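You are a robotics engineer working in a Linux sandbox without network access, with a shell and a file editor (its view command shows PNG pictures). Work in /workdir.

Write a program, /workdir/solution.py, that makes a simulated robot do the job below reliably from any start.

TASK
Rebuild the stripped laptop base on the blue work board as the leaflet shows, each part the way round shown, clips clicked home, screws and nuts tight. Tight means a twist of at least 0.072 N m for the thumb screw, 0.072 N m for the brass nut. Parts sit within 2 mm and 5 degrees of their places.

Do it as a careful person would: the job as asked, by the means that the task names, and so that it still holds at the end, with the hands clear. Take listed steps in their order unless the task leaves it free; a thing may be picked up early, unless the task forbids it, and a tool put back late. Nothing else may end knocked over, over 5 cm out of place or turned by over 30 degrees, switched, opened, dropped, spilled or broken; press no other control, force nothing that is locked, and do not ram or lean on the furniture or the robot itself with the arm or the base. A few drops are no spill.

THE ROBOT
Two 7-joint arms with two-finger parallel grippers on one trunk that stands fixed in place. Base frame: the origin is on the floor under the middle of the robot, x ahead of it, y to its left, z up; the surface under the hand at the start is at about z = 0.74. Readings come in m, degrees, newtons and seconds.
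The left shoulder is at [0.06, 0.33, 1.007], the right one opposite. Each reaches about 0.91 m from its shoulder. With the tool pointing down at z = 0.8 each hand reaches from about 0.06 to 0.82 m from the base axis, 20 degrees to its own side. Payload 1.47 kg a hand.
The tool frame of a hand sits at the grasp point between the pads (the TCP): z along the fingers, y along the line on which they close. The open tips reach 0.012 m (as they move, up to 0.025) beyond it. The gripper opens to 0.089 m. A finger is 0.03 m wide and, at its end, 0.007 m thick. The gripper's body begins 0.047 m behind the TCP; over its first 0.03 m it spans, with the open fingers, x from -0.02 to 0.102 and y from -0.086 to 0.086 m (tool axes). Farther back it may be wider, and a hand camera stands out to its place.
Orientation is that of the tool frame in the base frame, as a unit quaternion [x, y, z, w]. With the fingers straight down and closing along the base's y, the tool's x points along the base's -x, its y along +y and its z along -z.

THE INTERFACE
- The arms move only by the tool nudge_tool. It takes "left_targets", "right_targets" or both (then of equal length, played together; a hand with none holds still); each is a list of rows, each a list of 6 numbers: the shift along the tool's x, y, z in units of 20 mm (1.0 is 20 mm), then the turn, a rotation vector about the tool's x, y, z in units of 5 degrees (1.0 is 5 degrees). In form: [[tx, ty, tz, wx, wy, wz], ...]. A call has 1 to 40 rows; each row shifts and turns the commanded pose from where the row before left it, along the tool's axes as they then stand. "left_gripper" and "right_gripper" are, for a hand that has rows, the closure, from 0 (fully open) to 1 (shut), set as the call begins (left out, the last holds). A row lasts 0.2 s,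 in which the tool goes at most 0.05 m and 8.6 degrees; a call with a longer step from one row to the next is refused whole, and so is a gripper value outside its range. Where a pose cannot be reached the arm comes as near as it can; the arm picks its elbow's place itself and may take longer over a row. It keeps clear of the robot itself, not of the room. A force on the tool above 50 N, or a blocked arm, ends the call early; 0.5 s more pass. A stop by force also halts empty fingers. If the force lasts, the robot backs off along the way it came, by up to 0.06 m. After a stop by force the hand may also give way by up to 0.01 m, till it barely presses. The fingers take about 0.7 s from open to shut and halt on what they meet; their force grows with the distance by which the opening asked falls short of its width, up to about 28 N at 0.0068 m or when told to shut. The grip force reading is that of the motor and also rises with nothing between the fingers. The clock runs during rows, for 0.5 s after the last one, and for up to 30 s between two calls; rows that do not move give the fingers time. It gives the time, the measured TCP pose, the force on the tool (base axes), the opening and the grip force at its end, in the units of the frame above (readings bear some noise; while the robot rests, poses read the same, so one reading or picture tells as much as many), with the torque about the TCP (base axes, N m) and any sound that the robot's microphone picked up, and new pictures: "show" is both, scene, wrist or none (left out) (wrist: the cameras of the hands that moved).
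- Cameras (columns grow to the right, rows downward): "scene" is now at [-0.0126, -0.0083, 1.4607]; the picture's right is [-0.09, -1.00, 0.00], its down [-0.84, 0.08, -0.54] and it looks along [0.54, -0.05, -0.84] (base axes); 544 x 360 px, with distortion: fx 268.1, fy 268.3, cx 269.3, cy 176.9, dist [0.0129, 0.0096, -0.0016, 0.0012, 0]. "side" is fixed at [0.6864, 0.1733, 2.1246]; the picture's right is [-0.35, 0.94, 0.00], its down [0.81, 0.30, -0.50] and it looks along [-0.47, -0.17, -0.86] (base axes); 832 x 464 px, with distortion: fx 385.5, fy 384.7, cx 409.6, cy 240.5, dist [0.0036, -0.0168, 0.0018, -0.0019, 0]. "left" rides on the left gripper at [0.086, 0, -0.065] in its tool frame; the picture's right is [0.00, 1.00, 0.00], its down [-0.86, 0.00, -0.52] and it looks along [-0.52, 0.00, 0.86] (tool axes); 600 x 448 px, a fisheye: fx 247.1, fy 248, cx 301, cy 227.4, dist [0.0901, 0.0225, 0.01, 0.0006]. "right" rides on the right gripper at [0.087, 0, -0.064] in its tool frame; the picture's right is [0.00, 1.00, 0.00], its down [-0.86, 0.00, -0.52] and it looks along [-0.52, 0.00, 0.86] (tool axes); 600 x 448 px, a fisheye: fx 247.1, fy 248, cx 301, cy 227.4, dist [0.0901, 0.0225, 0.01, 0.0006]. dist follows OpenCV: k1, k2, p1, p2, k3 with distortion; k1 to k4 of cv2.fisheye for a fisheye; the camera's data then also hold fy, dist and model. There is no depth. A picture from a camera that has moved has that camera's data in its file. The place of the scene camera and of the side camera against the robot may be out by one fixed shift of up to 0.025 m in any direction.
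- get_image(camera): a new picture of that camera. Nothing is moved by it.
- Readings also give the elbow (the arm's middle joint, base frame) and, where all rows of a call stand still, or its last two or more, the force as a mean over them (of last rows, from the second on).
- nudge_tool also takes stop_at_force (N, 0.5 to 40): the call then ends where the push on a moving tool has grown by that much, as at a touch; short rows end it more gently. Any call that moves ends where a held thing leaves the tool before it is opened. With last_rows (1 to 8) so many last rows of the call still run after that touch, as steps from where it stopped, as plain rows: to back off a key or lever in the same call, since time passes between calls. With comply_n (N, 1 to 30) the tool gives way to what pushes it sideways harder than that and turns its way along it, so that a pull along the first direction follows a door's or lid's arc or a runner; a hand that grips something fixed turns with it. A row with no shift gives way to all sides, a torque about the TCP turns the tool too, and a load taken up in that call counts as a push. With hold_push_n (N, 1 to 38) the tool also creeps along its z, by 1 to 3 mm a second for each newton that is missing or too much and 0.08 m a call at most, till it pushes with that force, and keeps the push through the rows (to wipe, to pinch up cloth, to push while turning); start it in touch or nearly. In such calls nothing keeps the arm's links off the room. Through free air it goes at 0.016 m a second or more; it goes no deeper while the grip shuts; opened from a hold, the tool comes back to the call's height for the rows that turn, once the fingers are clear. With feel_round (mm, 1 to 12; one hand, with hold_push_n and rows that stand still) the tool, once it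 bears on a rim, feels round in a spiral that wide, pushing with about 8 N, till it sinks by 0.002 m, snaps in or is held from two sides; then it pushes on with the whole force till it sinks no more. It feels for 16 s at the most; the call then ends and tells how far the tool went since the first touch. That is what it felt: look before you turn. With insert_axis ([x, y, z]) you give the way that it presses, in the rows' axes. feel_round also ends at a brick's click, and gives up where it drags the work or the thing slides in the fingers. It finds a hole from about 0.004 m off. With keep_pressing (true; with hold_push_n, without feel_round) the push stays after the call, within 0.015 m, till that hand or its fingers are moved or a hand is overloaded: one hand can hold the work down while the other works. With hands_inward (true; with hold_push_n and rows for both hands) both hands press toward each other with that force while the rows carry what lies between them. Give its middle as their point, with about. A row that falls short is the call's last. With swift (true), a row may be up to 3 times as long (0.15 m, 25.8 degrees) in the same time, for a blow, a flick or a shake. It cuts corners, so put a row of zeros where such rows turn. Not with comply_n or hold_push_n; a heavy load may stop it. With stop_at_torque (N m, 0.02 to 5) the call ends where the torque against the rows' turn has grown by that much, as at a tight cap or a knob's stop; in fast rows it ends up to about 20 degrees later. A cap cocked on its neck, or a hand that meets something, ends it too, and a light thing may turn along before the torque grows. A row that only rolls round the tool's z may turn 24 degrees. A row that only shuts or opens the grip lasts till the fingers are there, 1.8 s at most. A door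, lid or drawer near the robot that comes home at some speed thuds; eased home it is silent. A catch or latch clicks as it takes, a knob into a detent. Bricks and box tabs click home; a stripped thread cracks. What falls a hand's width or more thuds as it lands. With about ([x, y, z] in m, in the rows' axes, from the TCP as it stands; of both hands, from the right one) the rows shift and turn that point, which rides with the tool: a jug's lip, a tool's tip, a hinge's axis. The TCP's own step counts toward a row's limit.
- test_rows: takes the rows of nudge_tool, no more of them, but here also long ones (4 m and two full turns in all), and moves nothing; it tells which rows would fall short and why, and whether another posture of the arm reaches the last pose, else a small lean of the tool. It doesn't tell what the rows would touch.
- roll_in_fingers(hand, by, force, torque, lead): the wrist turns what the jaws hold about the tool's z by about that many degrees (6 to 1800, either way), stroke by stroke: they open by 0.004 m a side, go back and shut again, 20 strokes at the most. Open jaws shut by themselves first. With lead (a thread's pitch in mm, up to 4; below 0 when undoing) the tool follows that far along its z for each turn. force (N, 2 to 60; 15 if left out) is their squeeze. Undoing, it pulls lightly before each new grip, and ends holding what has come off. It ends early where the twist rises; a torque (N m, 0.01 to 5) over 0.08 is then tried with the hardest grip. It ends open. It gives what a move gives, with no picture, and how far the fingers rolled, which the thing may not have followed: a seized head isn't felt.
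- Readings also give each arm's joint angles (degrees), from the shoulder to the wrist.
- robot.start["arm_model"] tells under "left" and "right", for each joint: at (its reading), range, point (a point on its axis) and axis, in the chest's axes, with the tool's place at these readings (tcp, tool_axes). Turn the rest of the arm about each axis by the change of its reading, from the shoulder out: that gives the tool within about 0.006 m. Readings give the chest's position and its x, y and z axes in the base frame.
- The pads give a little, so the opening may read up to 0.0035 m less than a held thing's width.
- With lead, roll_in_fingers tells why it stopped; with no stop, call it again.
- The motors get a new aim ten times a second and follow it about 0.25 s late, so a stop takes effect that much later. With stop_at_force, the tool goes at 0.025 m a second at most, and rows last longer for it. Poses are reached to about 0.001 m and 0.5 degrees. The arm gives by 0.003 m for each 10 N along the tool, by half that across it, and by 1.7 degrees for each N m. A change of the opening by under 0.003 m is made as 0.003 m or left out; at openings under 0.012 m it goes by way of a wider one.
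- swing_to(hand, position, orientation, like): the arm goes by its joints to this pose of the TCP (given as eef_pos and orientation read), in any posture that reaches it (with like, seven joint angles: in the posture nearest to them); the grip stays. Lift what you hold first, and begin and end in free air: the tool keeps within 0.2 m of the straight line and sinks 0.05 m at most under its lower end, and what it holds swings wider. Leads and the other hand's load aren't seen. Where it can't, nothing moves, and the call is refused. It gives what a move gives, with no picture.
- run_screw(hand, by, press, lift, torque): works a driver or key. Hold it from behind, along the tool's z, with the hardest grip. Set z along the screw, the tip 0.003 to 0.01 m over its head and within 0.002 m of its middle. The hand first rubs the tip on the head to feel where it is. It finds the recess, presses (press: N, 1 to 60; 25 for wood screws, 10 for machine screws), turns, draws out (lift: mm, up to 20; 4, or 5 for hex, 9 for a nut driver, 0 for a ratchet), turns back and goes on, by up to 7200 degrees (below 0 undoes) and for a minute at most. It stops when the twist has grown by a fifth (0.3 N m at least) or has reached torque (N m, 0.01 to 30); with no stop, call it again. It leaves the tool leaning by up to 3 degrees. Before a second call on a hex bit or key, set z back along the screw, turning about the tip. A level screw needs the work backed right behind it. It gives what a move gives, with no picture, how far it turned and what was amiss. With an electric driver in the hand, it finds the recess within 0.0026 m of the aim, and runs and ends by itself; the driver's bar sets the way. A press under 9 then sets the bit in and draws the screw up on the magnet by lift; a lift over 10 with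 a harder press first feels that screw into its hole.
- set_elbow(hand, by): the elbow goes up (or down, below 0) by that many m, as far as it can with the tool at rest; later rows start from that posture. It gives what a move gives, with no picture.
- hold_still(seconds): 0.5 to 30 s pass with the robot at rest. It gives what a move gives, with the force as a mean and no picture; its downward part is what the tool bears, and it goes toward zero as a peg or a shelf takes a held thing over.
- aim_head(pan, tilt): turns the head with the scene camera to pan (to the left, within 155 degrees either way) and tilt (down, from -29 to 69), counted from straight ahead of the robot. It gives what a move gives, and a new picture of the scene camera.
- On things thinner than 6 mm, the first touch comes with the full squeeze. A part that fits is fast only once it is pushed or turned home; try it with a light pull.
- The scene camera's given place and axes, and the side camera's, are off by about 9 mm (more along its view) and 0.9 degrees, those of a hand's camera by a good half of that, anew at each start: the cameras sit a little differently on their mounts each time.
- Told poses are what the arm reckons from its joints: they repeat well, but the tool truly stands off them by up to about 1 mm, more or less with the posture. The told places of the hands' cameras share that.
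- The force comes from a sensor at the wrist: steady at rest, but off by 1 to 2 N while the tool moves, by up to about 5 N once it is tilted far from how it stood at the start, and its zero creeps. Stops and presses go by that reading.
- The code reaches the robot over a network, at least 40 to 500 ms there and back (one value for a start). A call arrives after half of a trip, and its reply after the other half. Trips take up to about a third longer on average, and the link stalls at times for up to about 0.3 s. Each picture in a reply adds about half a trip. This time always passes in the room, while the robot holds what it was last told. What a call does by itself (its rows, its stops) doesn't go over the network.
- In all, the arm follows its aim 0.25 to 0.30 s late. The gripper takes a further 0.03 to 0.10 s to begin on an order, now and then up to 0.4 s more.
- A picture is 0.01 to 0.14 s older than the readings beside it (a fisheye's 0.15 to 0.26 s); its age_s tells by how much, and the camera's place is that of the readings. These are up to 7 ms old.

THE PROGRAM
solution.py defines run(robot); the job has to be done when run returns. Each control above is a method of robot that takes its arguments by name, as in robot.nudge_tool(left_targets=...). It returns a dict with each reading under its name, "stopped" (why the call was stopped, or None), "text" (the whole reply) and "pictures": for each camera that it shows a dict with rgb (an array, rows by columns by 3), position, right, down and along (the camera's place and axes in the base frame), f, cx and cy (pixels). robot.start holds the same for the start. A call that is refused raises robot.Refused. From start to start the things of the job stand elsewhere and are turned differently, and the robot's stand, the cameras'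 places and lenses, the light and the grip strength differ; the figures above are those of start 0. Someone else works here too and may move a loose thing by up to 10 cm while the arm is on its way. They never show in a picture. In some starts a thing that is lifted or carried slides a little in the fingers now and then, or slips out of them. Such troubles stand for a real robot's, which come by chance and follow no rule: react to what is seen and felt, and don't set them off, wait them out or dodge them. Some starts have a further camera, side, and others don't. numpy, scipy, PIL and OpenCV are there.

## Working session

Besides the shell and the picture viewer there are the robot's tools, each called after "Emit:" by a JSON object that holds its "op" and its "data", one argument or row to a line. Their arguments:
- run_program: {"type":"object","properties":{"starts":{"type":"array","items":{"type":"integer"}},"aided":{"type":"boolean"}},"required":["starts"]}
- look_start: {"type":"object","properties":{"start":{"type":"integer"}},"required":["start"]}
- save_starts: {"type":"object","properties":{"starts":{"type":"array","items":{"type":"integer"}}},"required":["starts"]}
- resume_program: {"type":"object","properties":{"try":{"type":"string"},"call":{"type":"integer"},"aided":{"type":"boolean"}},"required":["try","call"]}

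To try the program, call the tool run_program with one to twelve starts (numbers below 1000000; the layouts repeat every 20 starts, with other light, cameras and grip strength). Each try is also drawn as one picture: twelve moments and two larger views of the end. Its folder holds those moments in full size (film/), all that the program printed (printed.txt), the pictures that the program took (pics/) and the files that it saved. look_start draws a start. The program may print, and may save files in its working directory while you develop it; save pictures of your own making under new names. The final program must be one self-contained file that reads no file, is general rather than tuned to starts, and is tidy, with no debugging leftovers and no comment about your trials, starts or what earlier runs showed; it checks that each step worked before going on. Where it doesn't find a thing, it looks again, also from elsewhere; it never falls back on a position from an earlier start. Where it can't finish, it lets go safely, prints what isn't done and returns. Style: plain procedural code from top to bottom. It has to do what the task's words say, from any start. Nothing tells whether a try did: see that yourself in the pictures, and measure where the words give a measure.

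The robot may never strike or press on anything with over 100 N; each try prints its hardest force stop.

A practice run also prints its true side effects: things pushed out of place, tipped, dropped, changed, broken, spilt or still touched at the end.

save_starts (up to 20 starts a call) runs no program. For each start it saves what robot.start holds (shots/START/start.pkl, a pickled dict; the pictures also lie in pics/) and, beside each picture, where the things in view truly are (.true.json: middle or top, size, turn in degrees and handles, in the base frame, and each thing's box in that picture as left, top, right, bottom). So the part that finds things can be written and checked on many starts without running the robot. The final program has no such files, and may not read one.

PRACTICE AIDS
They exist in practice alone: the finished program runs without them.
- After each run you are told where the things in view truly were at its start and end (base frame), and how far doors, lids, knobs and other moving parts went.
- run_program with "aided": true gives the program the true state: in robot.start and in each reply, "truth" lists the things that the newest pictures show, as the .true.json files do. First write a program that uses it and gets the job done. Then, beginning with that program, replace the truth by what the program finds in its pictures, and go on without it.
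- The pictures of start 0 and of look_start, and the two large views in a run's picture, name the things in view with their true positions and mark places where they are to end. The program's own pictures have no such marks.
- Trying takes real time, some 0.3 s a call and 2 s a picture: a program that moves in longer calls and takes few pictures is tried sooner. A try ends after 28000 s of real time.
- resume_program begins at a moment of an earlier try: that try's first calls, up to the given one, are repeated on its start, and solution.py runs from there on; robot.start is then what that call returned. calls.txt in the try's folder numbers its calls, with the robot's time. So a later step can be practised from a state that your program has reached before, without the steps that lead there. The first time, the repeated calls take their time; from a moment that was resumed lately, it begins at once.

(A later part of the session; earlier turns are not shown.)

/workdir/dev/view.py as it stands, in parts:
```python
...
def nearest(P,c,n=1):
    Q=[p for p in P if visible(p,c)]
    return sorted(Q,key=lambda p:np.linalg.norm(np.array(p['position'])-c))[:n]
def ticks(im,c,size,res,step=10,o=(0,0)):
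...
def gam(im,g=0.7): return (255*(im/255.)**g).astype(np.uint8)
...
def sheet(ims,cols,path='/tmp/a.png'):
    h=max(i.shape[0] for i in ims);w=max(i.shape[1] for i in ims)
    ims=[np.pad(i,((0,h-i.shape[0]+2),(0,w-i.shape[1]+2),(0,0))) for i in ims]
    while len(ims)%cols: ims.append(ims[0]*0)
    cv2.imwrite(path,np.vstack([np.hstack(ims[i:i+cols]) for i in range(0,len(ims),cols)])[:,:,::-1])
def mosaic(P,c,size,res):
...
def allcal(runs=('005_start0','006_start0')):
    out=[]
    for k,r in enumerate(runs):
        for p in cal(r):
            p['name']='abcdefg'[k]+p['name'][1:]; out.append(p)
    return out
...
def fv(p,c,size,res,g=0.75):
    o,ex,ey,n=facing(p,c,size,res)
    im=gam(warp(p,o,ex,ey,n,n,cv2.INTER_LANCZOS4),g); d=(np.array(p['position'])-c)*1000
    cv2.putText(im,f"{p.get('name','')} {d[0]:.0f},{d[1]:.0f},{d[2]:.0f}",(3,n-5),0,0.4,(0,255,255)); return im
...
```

View /workdir/start0/pics/000_scene.png

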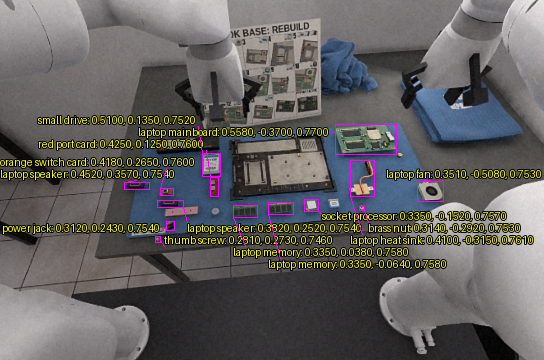

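```bash
cd /workdir; ls pics start0/pics runs/007_start0 shots/0 shots/0/pics; cat dev/base.py dev/mot.py dev/t1.py
```

```text
pics:
leaf_row0.png
leaf_row1.png
leaf_row2.png

runs/007_start0:
calls.txt
film
film.png
pics
printed.txt
s000_left.pkl
s001_left.pkl
s002_left.pkl
s003_left.pkl
s004_left.pkl
s005_left.pkl
s006_left.pkl
solution.py

shots/0:
pics
start.pkl

shots/0/pics:
000_left.json
000_left.png
000_left.true.json
000_right.json
000_right.png
000_right.true.json
000_scene.json
000_scene.png
000_scene.true.json
000_side.json
000_side.png
000_side.true.json

start0/pics:
000_left.json
000_left.png
000_right.json
000_right.png
000_scene.json
000_scene.png
000_side.json
000_side.png
import math
import numpy as np
import cv2
from scipy.spatial.transform import Rotation as Rot

DOWN = np.diag([-1.0, 1.0, -1.0])


def rot(axis, deg):
    return Rot.from_rotvec(np.array(axis, float) / np.linalg.norm(axis) * math.radians(deg)).as_matrix()


def down(yaw=0.0, pitch=0.0, roll=0.0):
    return rot([0, 0, 1], yaw) @ DOWN @ rot([0, 1, 0], pitch) @ rot([1, 0, 0], roll)


def cam_axes(pic):
    return np.array([pic["right"], pic["down"], pic["along"]], float).T


def project(pic, pts):
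    q = (np.asarray(pts, float) - np.array(pic["position"])) @ cam_axes(pic)
    d = pic["dist"]
    if pic["model"] == "fisheye":
        r = np.hypot(q[..., 0], q[..., 1]) + 1e-12
        t = np.arctan2(r, q[..., 2])
        t2 = t * t
        s = t * (1 + t2 * (d[0] + t2 * (d[1] + t2 * (d[2] + t2 * d[3])))) / r
        x, y = q[..., 0] * s, q[..., 1] * s
    else:
        z = np.maximum(q[..., 2], 1e-6)
        a, b = q[..., 0] / z, q[..., 1] / z
        r2 = a * a + b * b
        s = 1 + r2 * (d[0] + r2 * (d[1] + r2 * d[4]))
        x = a * s + 2 * d[2] * a * b + d[3] * (r2 + 2 * a * a)
        y = b * s + d[2] * (r2 + 2 * b * b) + 2 * d[3] * a * b
    return np.stack([x * pic["f"] + pic["cx"], y * pic["fy"] + pic["cy"]], -1)


def rays(pic, px):
    px = np.asarray(px, float)
    x, y = (px[..., 0] - pic["cx"]) / pic["f"], (px[..., 1] - pic["cy"]) / pic["fy"]
    d = pic["dist"]
    if pic["model"] == "fisheye":
        r = np.hypot(x, y) + 1e-12
        t = r.copy()
        for _ in range(8):
            t2 = t * t
            t = t - (t * (1 + t2 * (d[0] + t2 * (d[1] + t2 * (d[2] + t2 * d[3])))) - r) / (1 + t2 * (3 * d[0] + t2 * (5 * d[1] + t2 * (7 * d[2] + 9 * t2 * d[3]))))
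        q = np.stack([x / r * np.sin(t), y / r * np.sin(t), np.cos(t)], -1)
    else:
        a, b = x.copy(), y.copy()
        for _ in range(8):
            r2 = a * a + b * b
            s = 1 + r2 * (d[0] + r2 * (d[1] + r2 * d[4]))
            a, b = (x - 2 * d[2] * a * b - d[3] * (r2 + 2 * a * a)) / s, (y - d[2] * (r2 + 2 * b * b) - 2 * d[3] * a * b) / s
        q = np.stack([a, b, np.ones_like(a)], -1)
        q /= np.linalg.norm(q, axis=-1, keepdims=True)
    return q @ cam_axes(pic).T


def on_plane(pic, px, z):
    r = rays(pic, px)
    o = np.array(pic["position"])
    return o + r * ((z - o[2]) / r[..., 2])[..., None]


def warp(pic, origin, ex, ey, w, h, interp=cv2.INTER_CUBIC):
    u, v = np.meshgrid(np.arange(w), np.arange(h))
    m = project(pic, np.asarray(origin) + u[..., None] * np.asarray(ex) + v[..., None] * np.asarray(ey)).astype(np.float32)
    return cv2.remap(pic["rgb"], m[..., 0], m[..., 1], interp)


def plan_view(pic, centre, size, res):
    """x up, y to the left"""
    w, h = int(size[1] / res), int(size[0] / res)
    o = np.array(centre, float) + [(h - 1) / 2 * res, (w - 1) / 2 * res, 0]
    return warp(pic, o, [0, -res, 0], [-res, 0, 0], w, h)

class S:
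    robot = None
    last = None


def pose(hand):
    return np.array(S.last[hand + "_eef_pos"], float), Rot.from_quat(S.last[hand + "_orientation"]).as_matrix()


def rows_to(p0, R0, p1, R1, step=0.04, turn=8.0, n=None):
    w = Rot.from_matrix(R0.T @ R1).as_rotvec()
    if n is None:
        n = max(1, math.ceil(np.linalg.norm(p1 - p0) / step), math.ceil(math.degrees(np.linalg.norm(w)) / turn))
    rows = []
    for i in range(n):
        R = R0 @ Rot.from_rotvec(w * i / n).as_matrix()
        rows.append([float(v) for v in np.r_[R.T @ (p1 - p0) / n / 0.02, np.degrees(w) / n / 5]])
    return rows


def move(hand, p=None, R=None, grip=None, step=0.04, turn=8.0, still=0, **kw):
    p0, R0 = pose(hand)
    p = p0 if p is None else np.array(p, float)
    R = R0 if R is None else R
    rows = rows_to(p0, R0, p, R, step, turn) + [[0.0] * 6] * still
    if grip is not None:
        kw[hand + "_gripper"] = grip
    while rows:
        r = S.robot.nudge_tool(**{hand + "_targets": rows[:40]}, **kw)
        S.last = {**S.last, **r}
        rows = rows[40:]
        if r["stopped"]:
            break
    return r


def snap(cam, name=None):
    r = S.robot.get_image(camera=cam)
    pic = r["pictures"][cam]
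    if name:
        import pickle
        pickle.dump((pic, {k: v for k, v in S.last.items() if k not in ("pictures", "arm_model")}), open(name + ".pkl", "wb"))
    return pic
import time
def brief(r, h):
    print(r["time"], r["stopped"], r[h+"_eef_pos"], r[h+"_orientation"], r[h+"_force"], r[h+"_moment"], r[h+"_finger_gap"], r[h+"_grasp_force"], round(time.time()-T0,1))
T0 = time.time()
def run(robot):
    S.robot, S.last = robot, robot.start
    h = "left"
    brief(move(h, [0.51, 0.26, 0.80], down(90), still=2), h)
    k = 0
    for g in (0, 0.25, 0.5, 0.75, 0.86, 1.0):
        brief(move(h, [0.51, 0.26, 0.782], down(90), grip=g, still=5), h)
        snap(h, f"s{k:03d}_{h}"); k += 1
        r = move(h, [0.51, 0.26, 0.75], down(90), stop_at_force=4, step=0.002)
        brief(r, h)
        if g == 0: print(r["text"])
        r = robot.nudge_tool(left_targets=[[0]*6]*3); S.last = r; brief(r, h)
        r = robot.nudge_tool(left_targets=[[0,0,-0.25,0,0,0]]+[[0]*6]*2); S.last = r; brief(r, h)
    print("small steps")
    for i in range(4):
        r = robot.nudge_tool(left_targets=[[0.015,0,0,0,0,0]]); S.last = r; brief(r, h)
    print("long")
    r = robot.nudge_tool(left_targets=[[0,0,-2,0,0,0]]*2); brief(r, h)
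    r = robot.nudge_tool(left_targets=[[0]*6]); brief(r, h)
    r = robot.nudge_tool(left_targets=[[0]*6]); brief(r, h)
    r = robot.nudge_tool(left_targets=[[0,0,2,0,0,0]]*2); brief(r, h)
    r = robot.nudge_tool(left_targets=[[0]*6]); brief(r, h)
    r = robot.nudge_tool(left_targets=[[0]*6]); brief(r, h); S.last = r
    print("press")
    r = robot.nudge_tool(left_targets=[[0]*6]*15, hold_push_n=15); brief(r, h); print(r["text"][:300])
    r = robot.nudge_tool(left_targets=[[0]*6]*3); brief(r, h); S.last = r
    brief(move(h, [0.45, 0.3, 0.9], down(90), still=2), h)
    p0, R0 = pose(h)
    r = robot.test_rows(left_targets=rows_to(p0, R0, np.array([0.40,0.3,0.8]), down(-90,-62), n=5)); print(r)
    r = robot.swing_to(hand="left", position=[0.40,0.28,0.86], orientation=list(Rot.from_matrix(down(-90,-62)).as_quat())); print(r["text"])
    S.last = r
    snap("scene"); snap("side")
    brief(move(h, [0.45, 0.28, 0.80], down(-90,-62), still=2, stop_at_force=5), h)
    r = move(h, [0.45, 0.28, 0.76], down(-90,-62), grip=0.8, stop_at_force=4, step=0.002); brief(r, h)
    snap("scene"); snap("side"); snap(h, f"s{k:03d}_{h}")
    brief(move(h, [0.45, 0.28, 0.85]), h)
```

```bash
cd /workdir/dev; cat > /tmp/m.py <<'E'
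import sys; sys.path.insert(0,'/workdir/dev')
from view import *
P=allcal()
im=gam(mosaic(P,np.array([0.46,-0.075,0.752]),(0.42,0.95),0.0006),0.75)
cv2.imwrite('/tmp/a.png',im[:,:,::-1])
im=ticks(gam(mosaic(P,np.array([0.4894,-0.0796,0.752]),(0.24,0.33),0.00025),0.6),np.array([0.4894,-0.0796,0.752]),(0.24,0.33),0.00025,20,(0.4894,-0.0796))
cv2.imwrite('/tmp/b.png',im[:,:,::-1])
E
python3 /tmp/m.py
```

```text
(no output)
```

View /tmp/a.png

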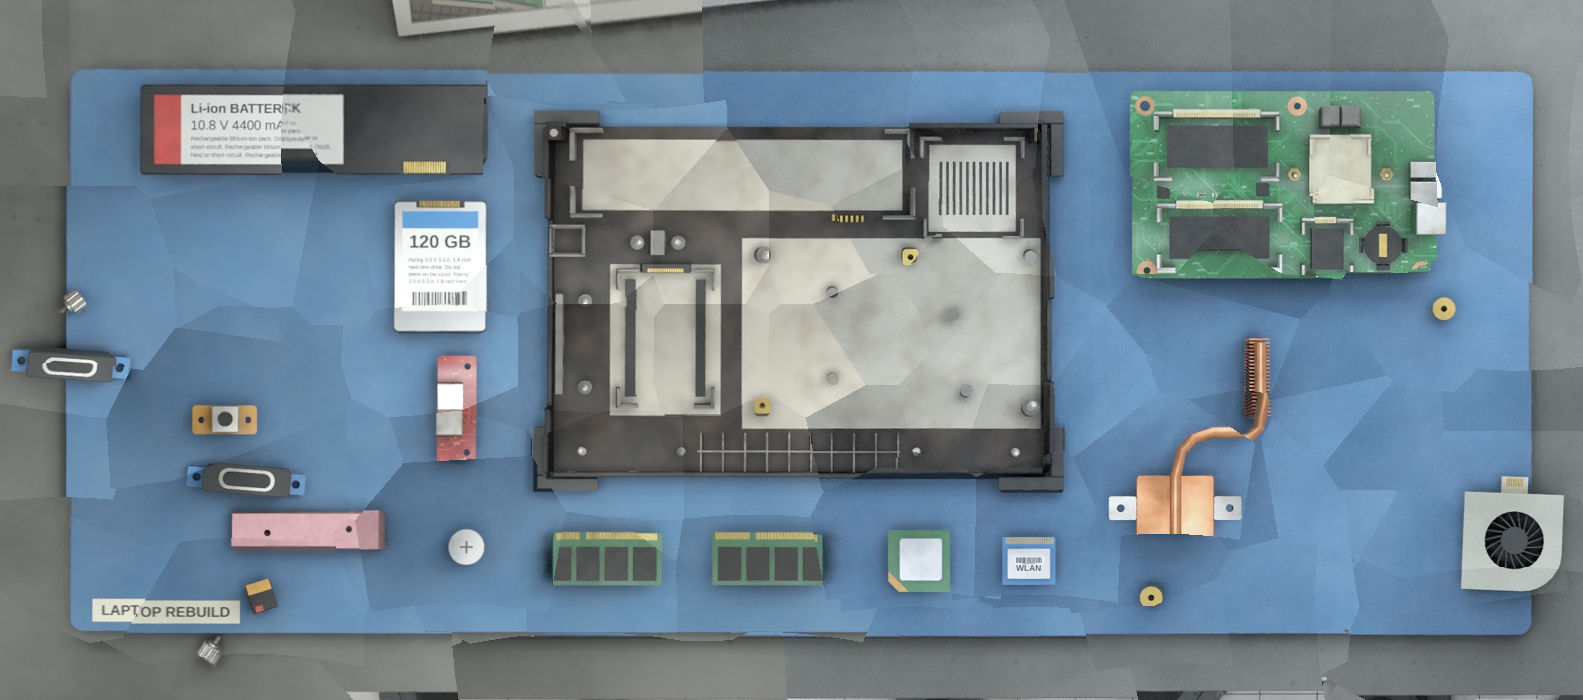

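View /tmp/b.png

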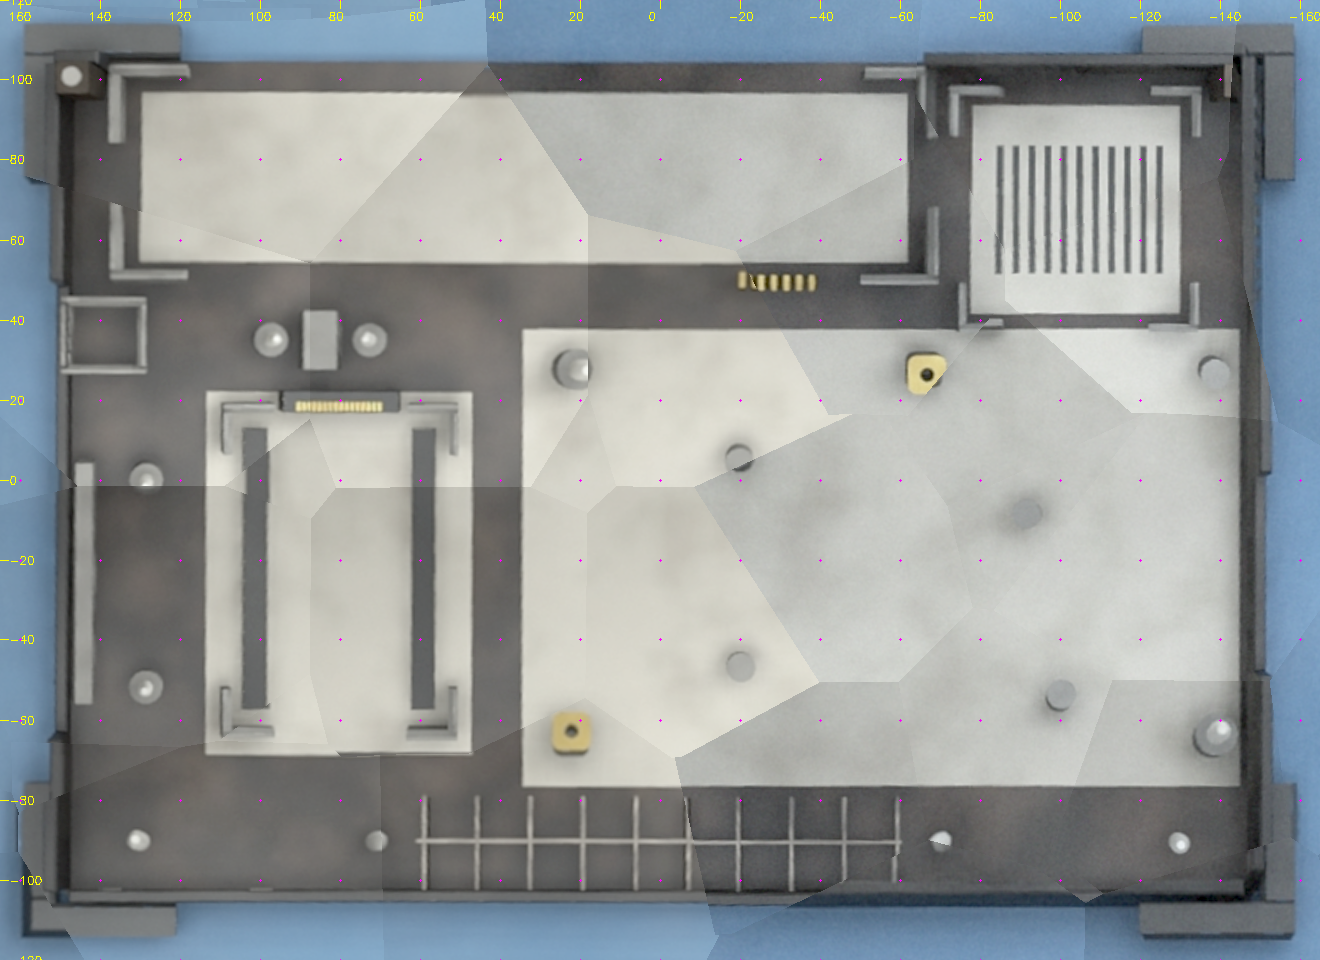

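View /workdir/pics/leaf_row0.png

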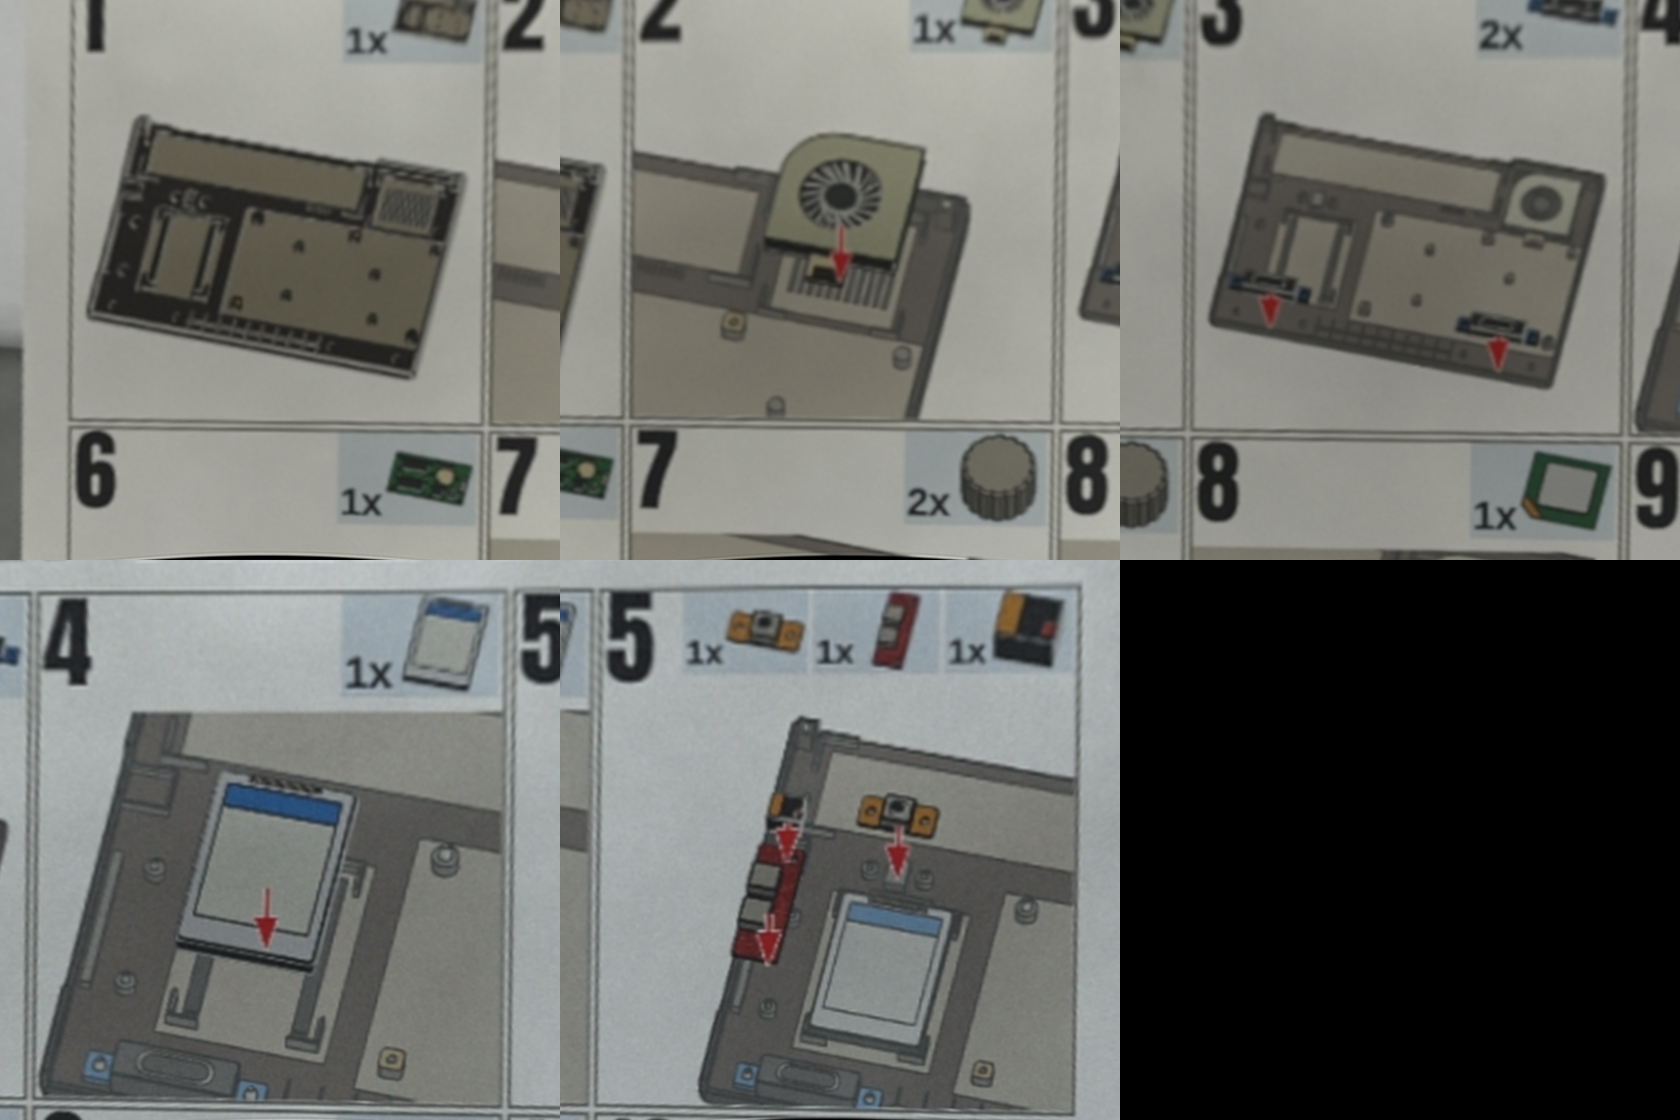

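View /workdir/pics/leaf_row1.png

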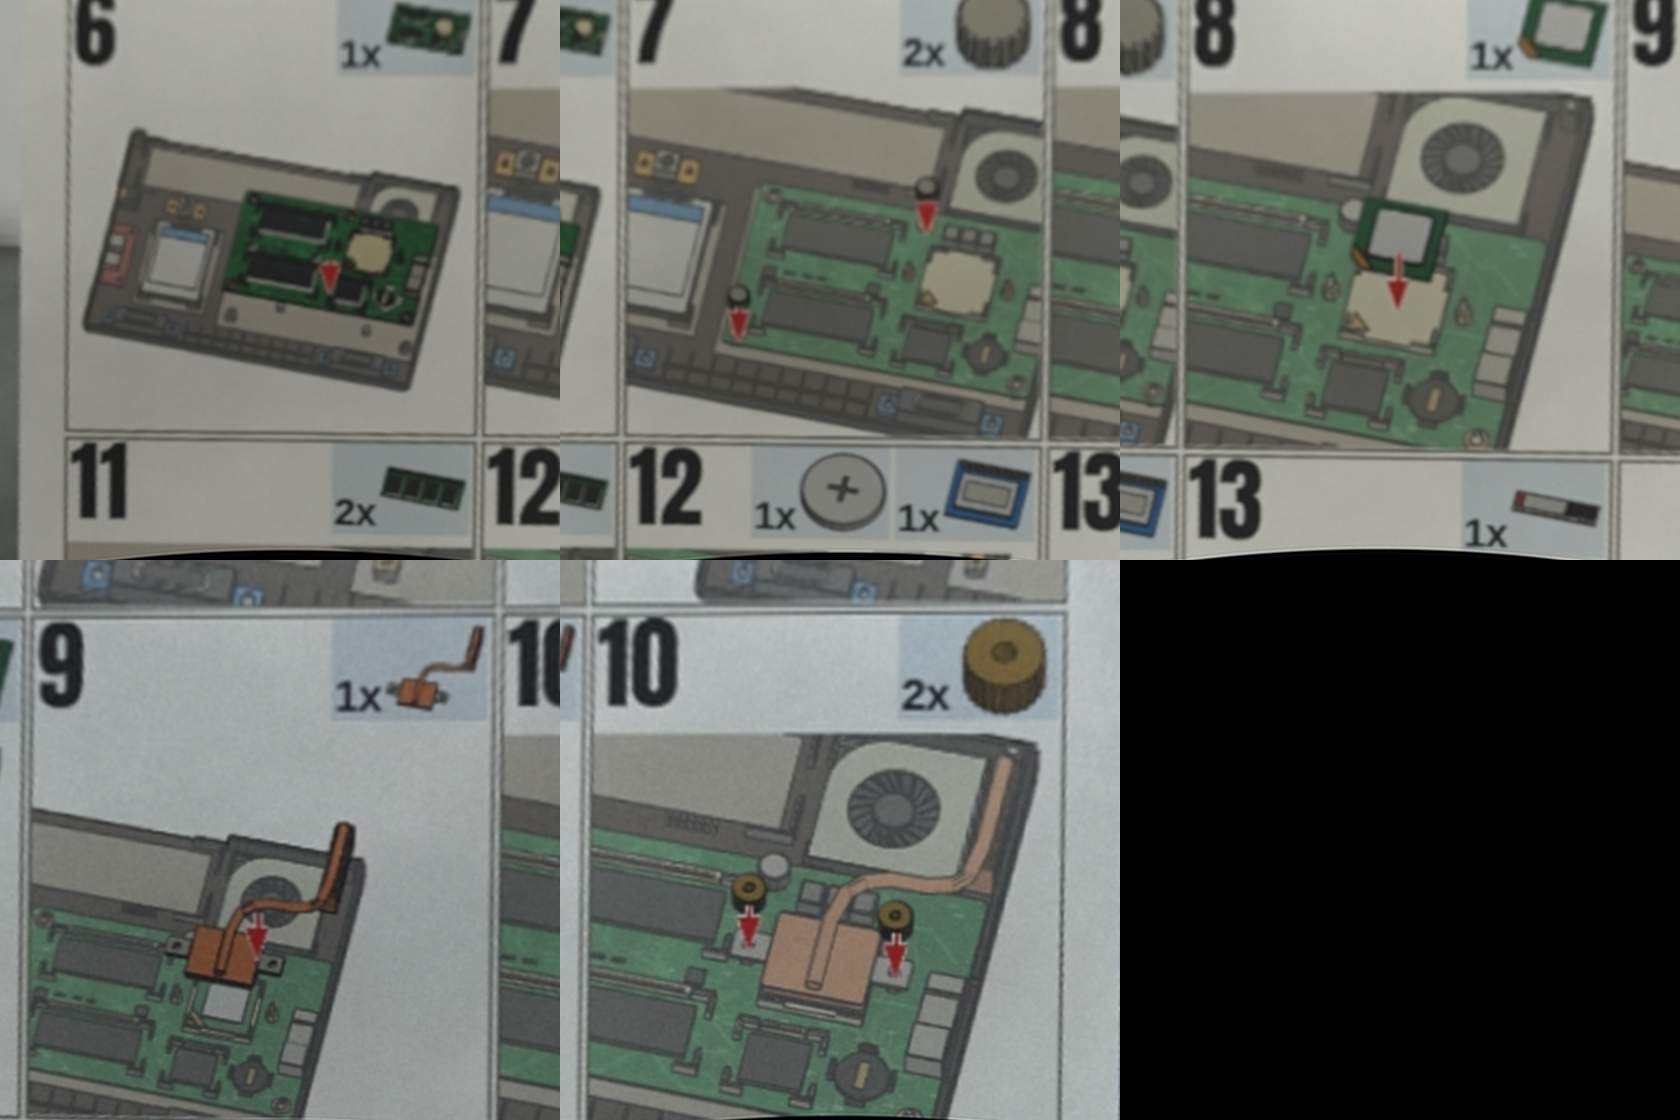

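View /workdir/pics/leaf_row2.png

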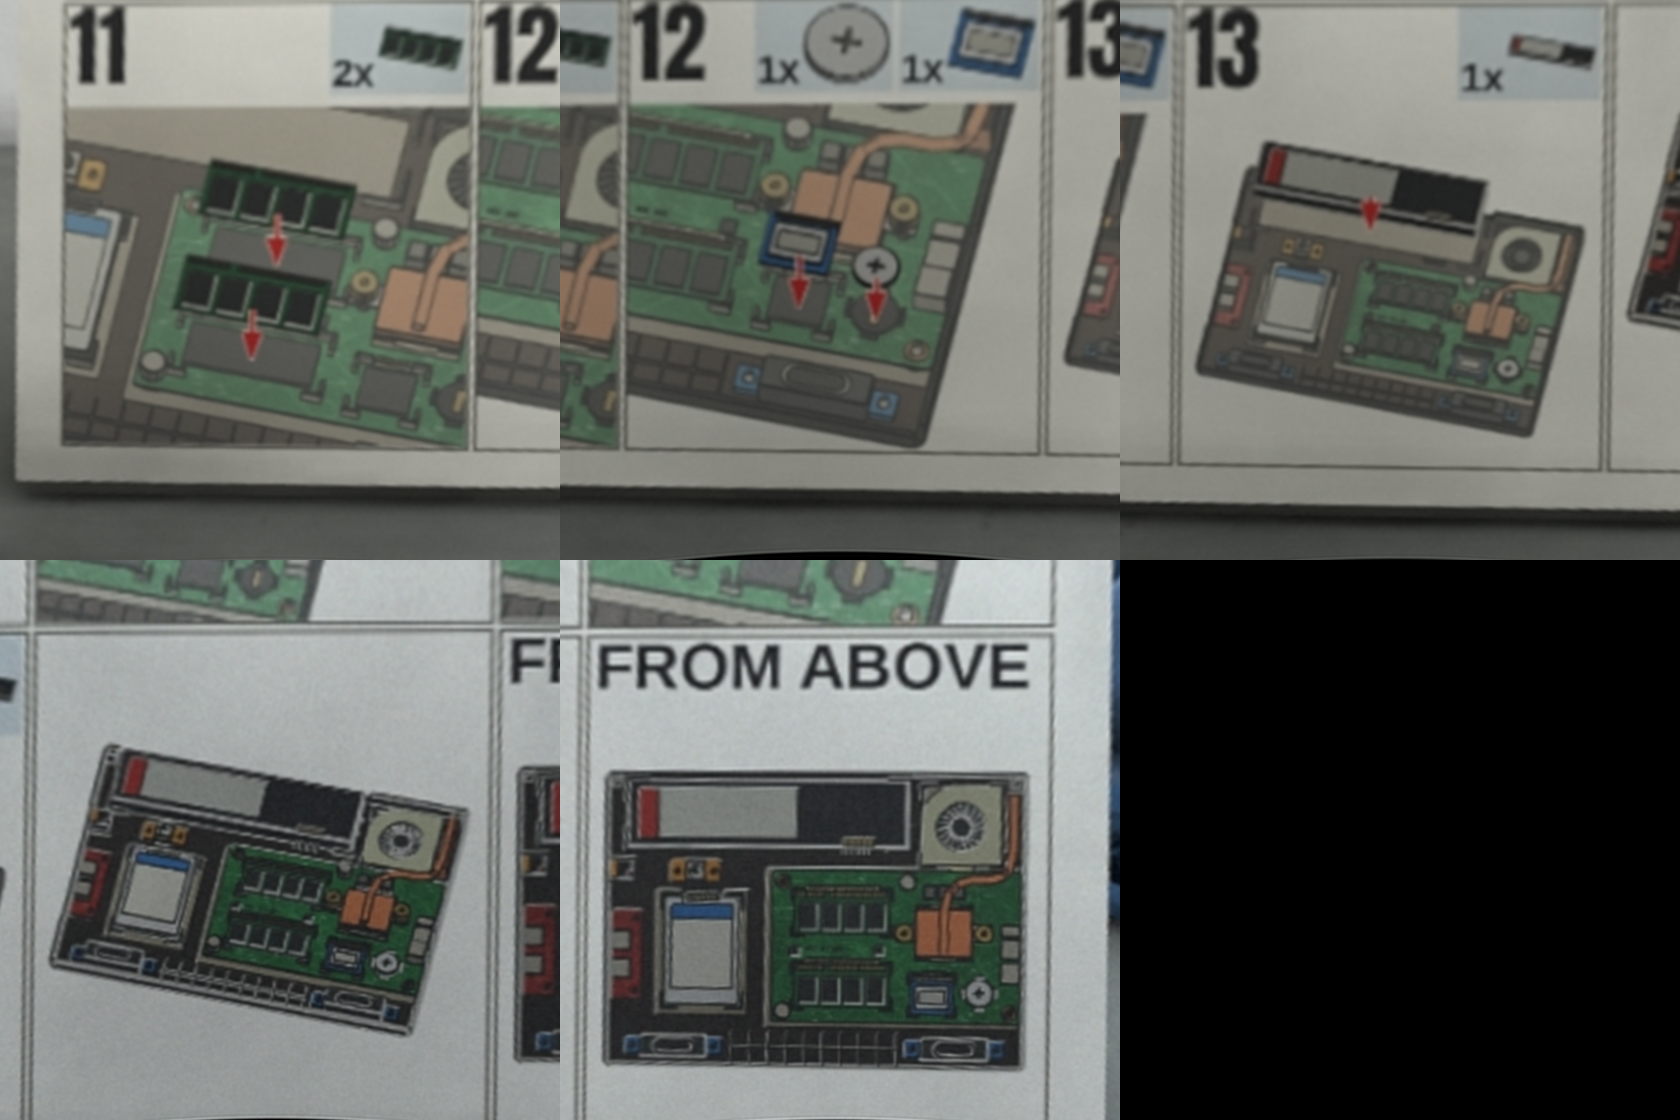

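```bash
cd /workdir/dev; cat > /tmp/m.py <<'E'
import sys; sys.path.insert(0,'/workdir/dev')
from view import *
P=allcal()
B=np.array([0.4894,-0.0796,0.751])
ims=[]
for c in [(35,85,5),(36,139,5),(-26,134,5),(-90,128,5),(28,22,8),(28,-66,8),(96,-76,5),(52,134,5),(18,106,5),(-64,-138,8)]:
    c=B+np.array(c)/1000
    Q=nearest(P,c,25)
    el=lambda p: (np.array(p['position'])-c)[2]/np.linalg.norm(np.array(p['position'])-c)
    Q=sorted(Q,key=lambda p: el(p)**1.5*np.linalg.norm(np.array(p['position'])-c))[:2]
    for p in Q: ims.append(fv(p,c,0.05,0.05/320,0.55))
sheet(ims,5)
E
python3 /tmp/m.py
```

```text
(no output)
```

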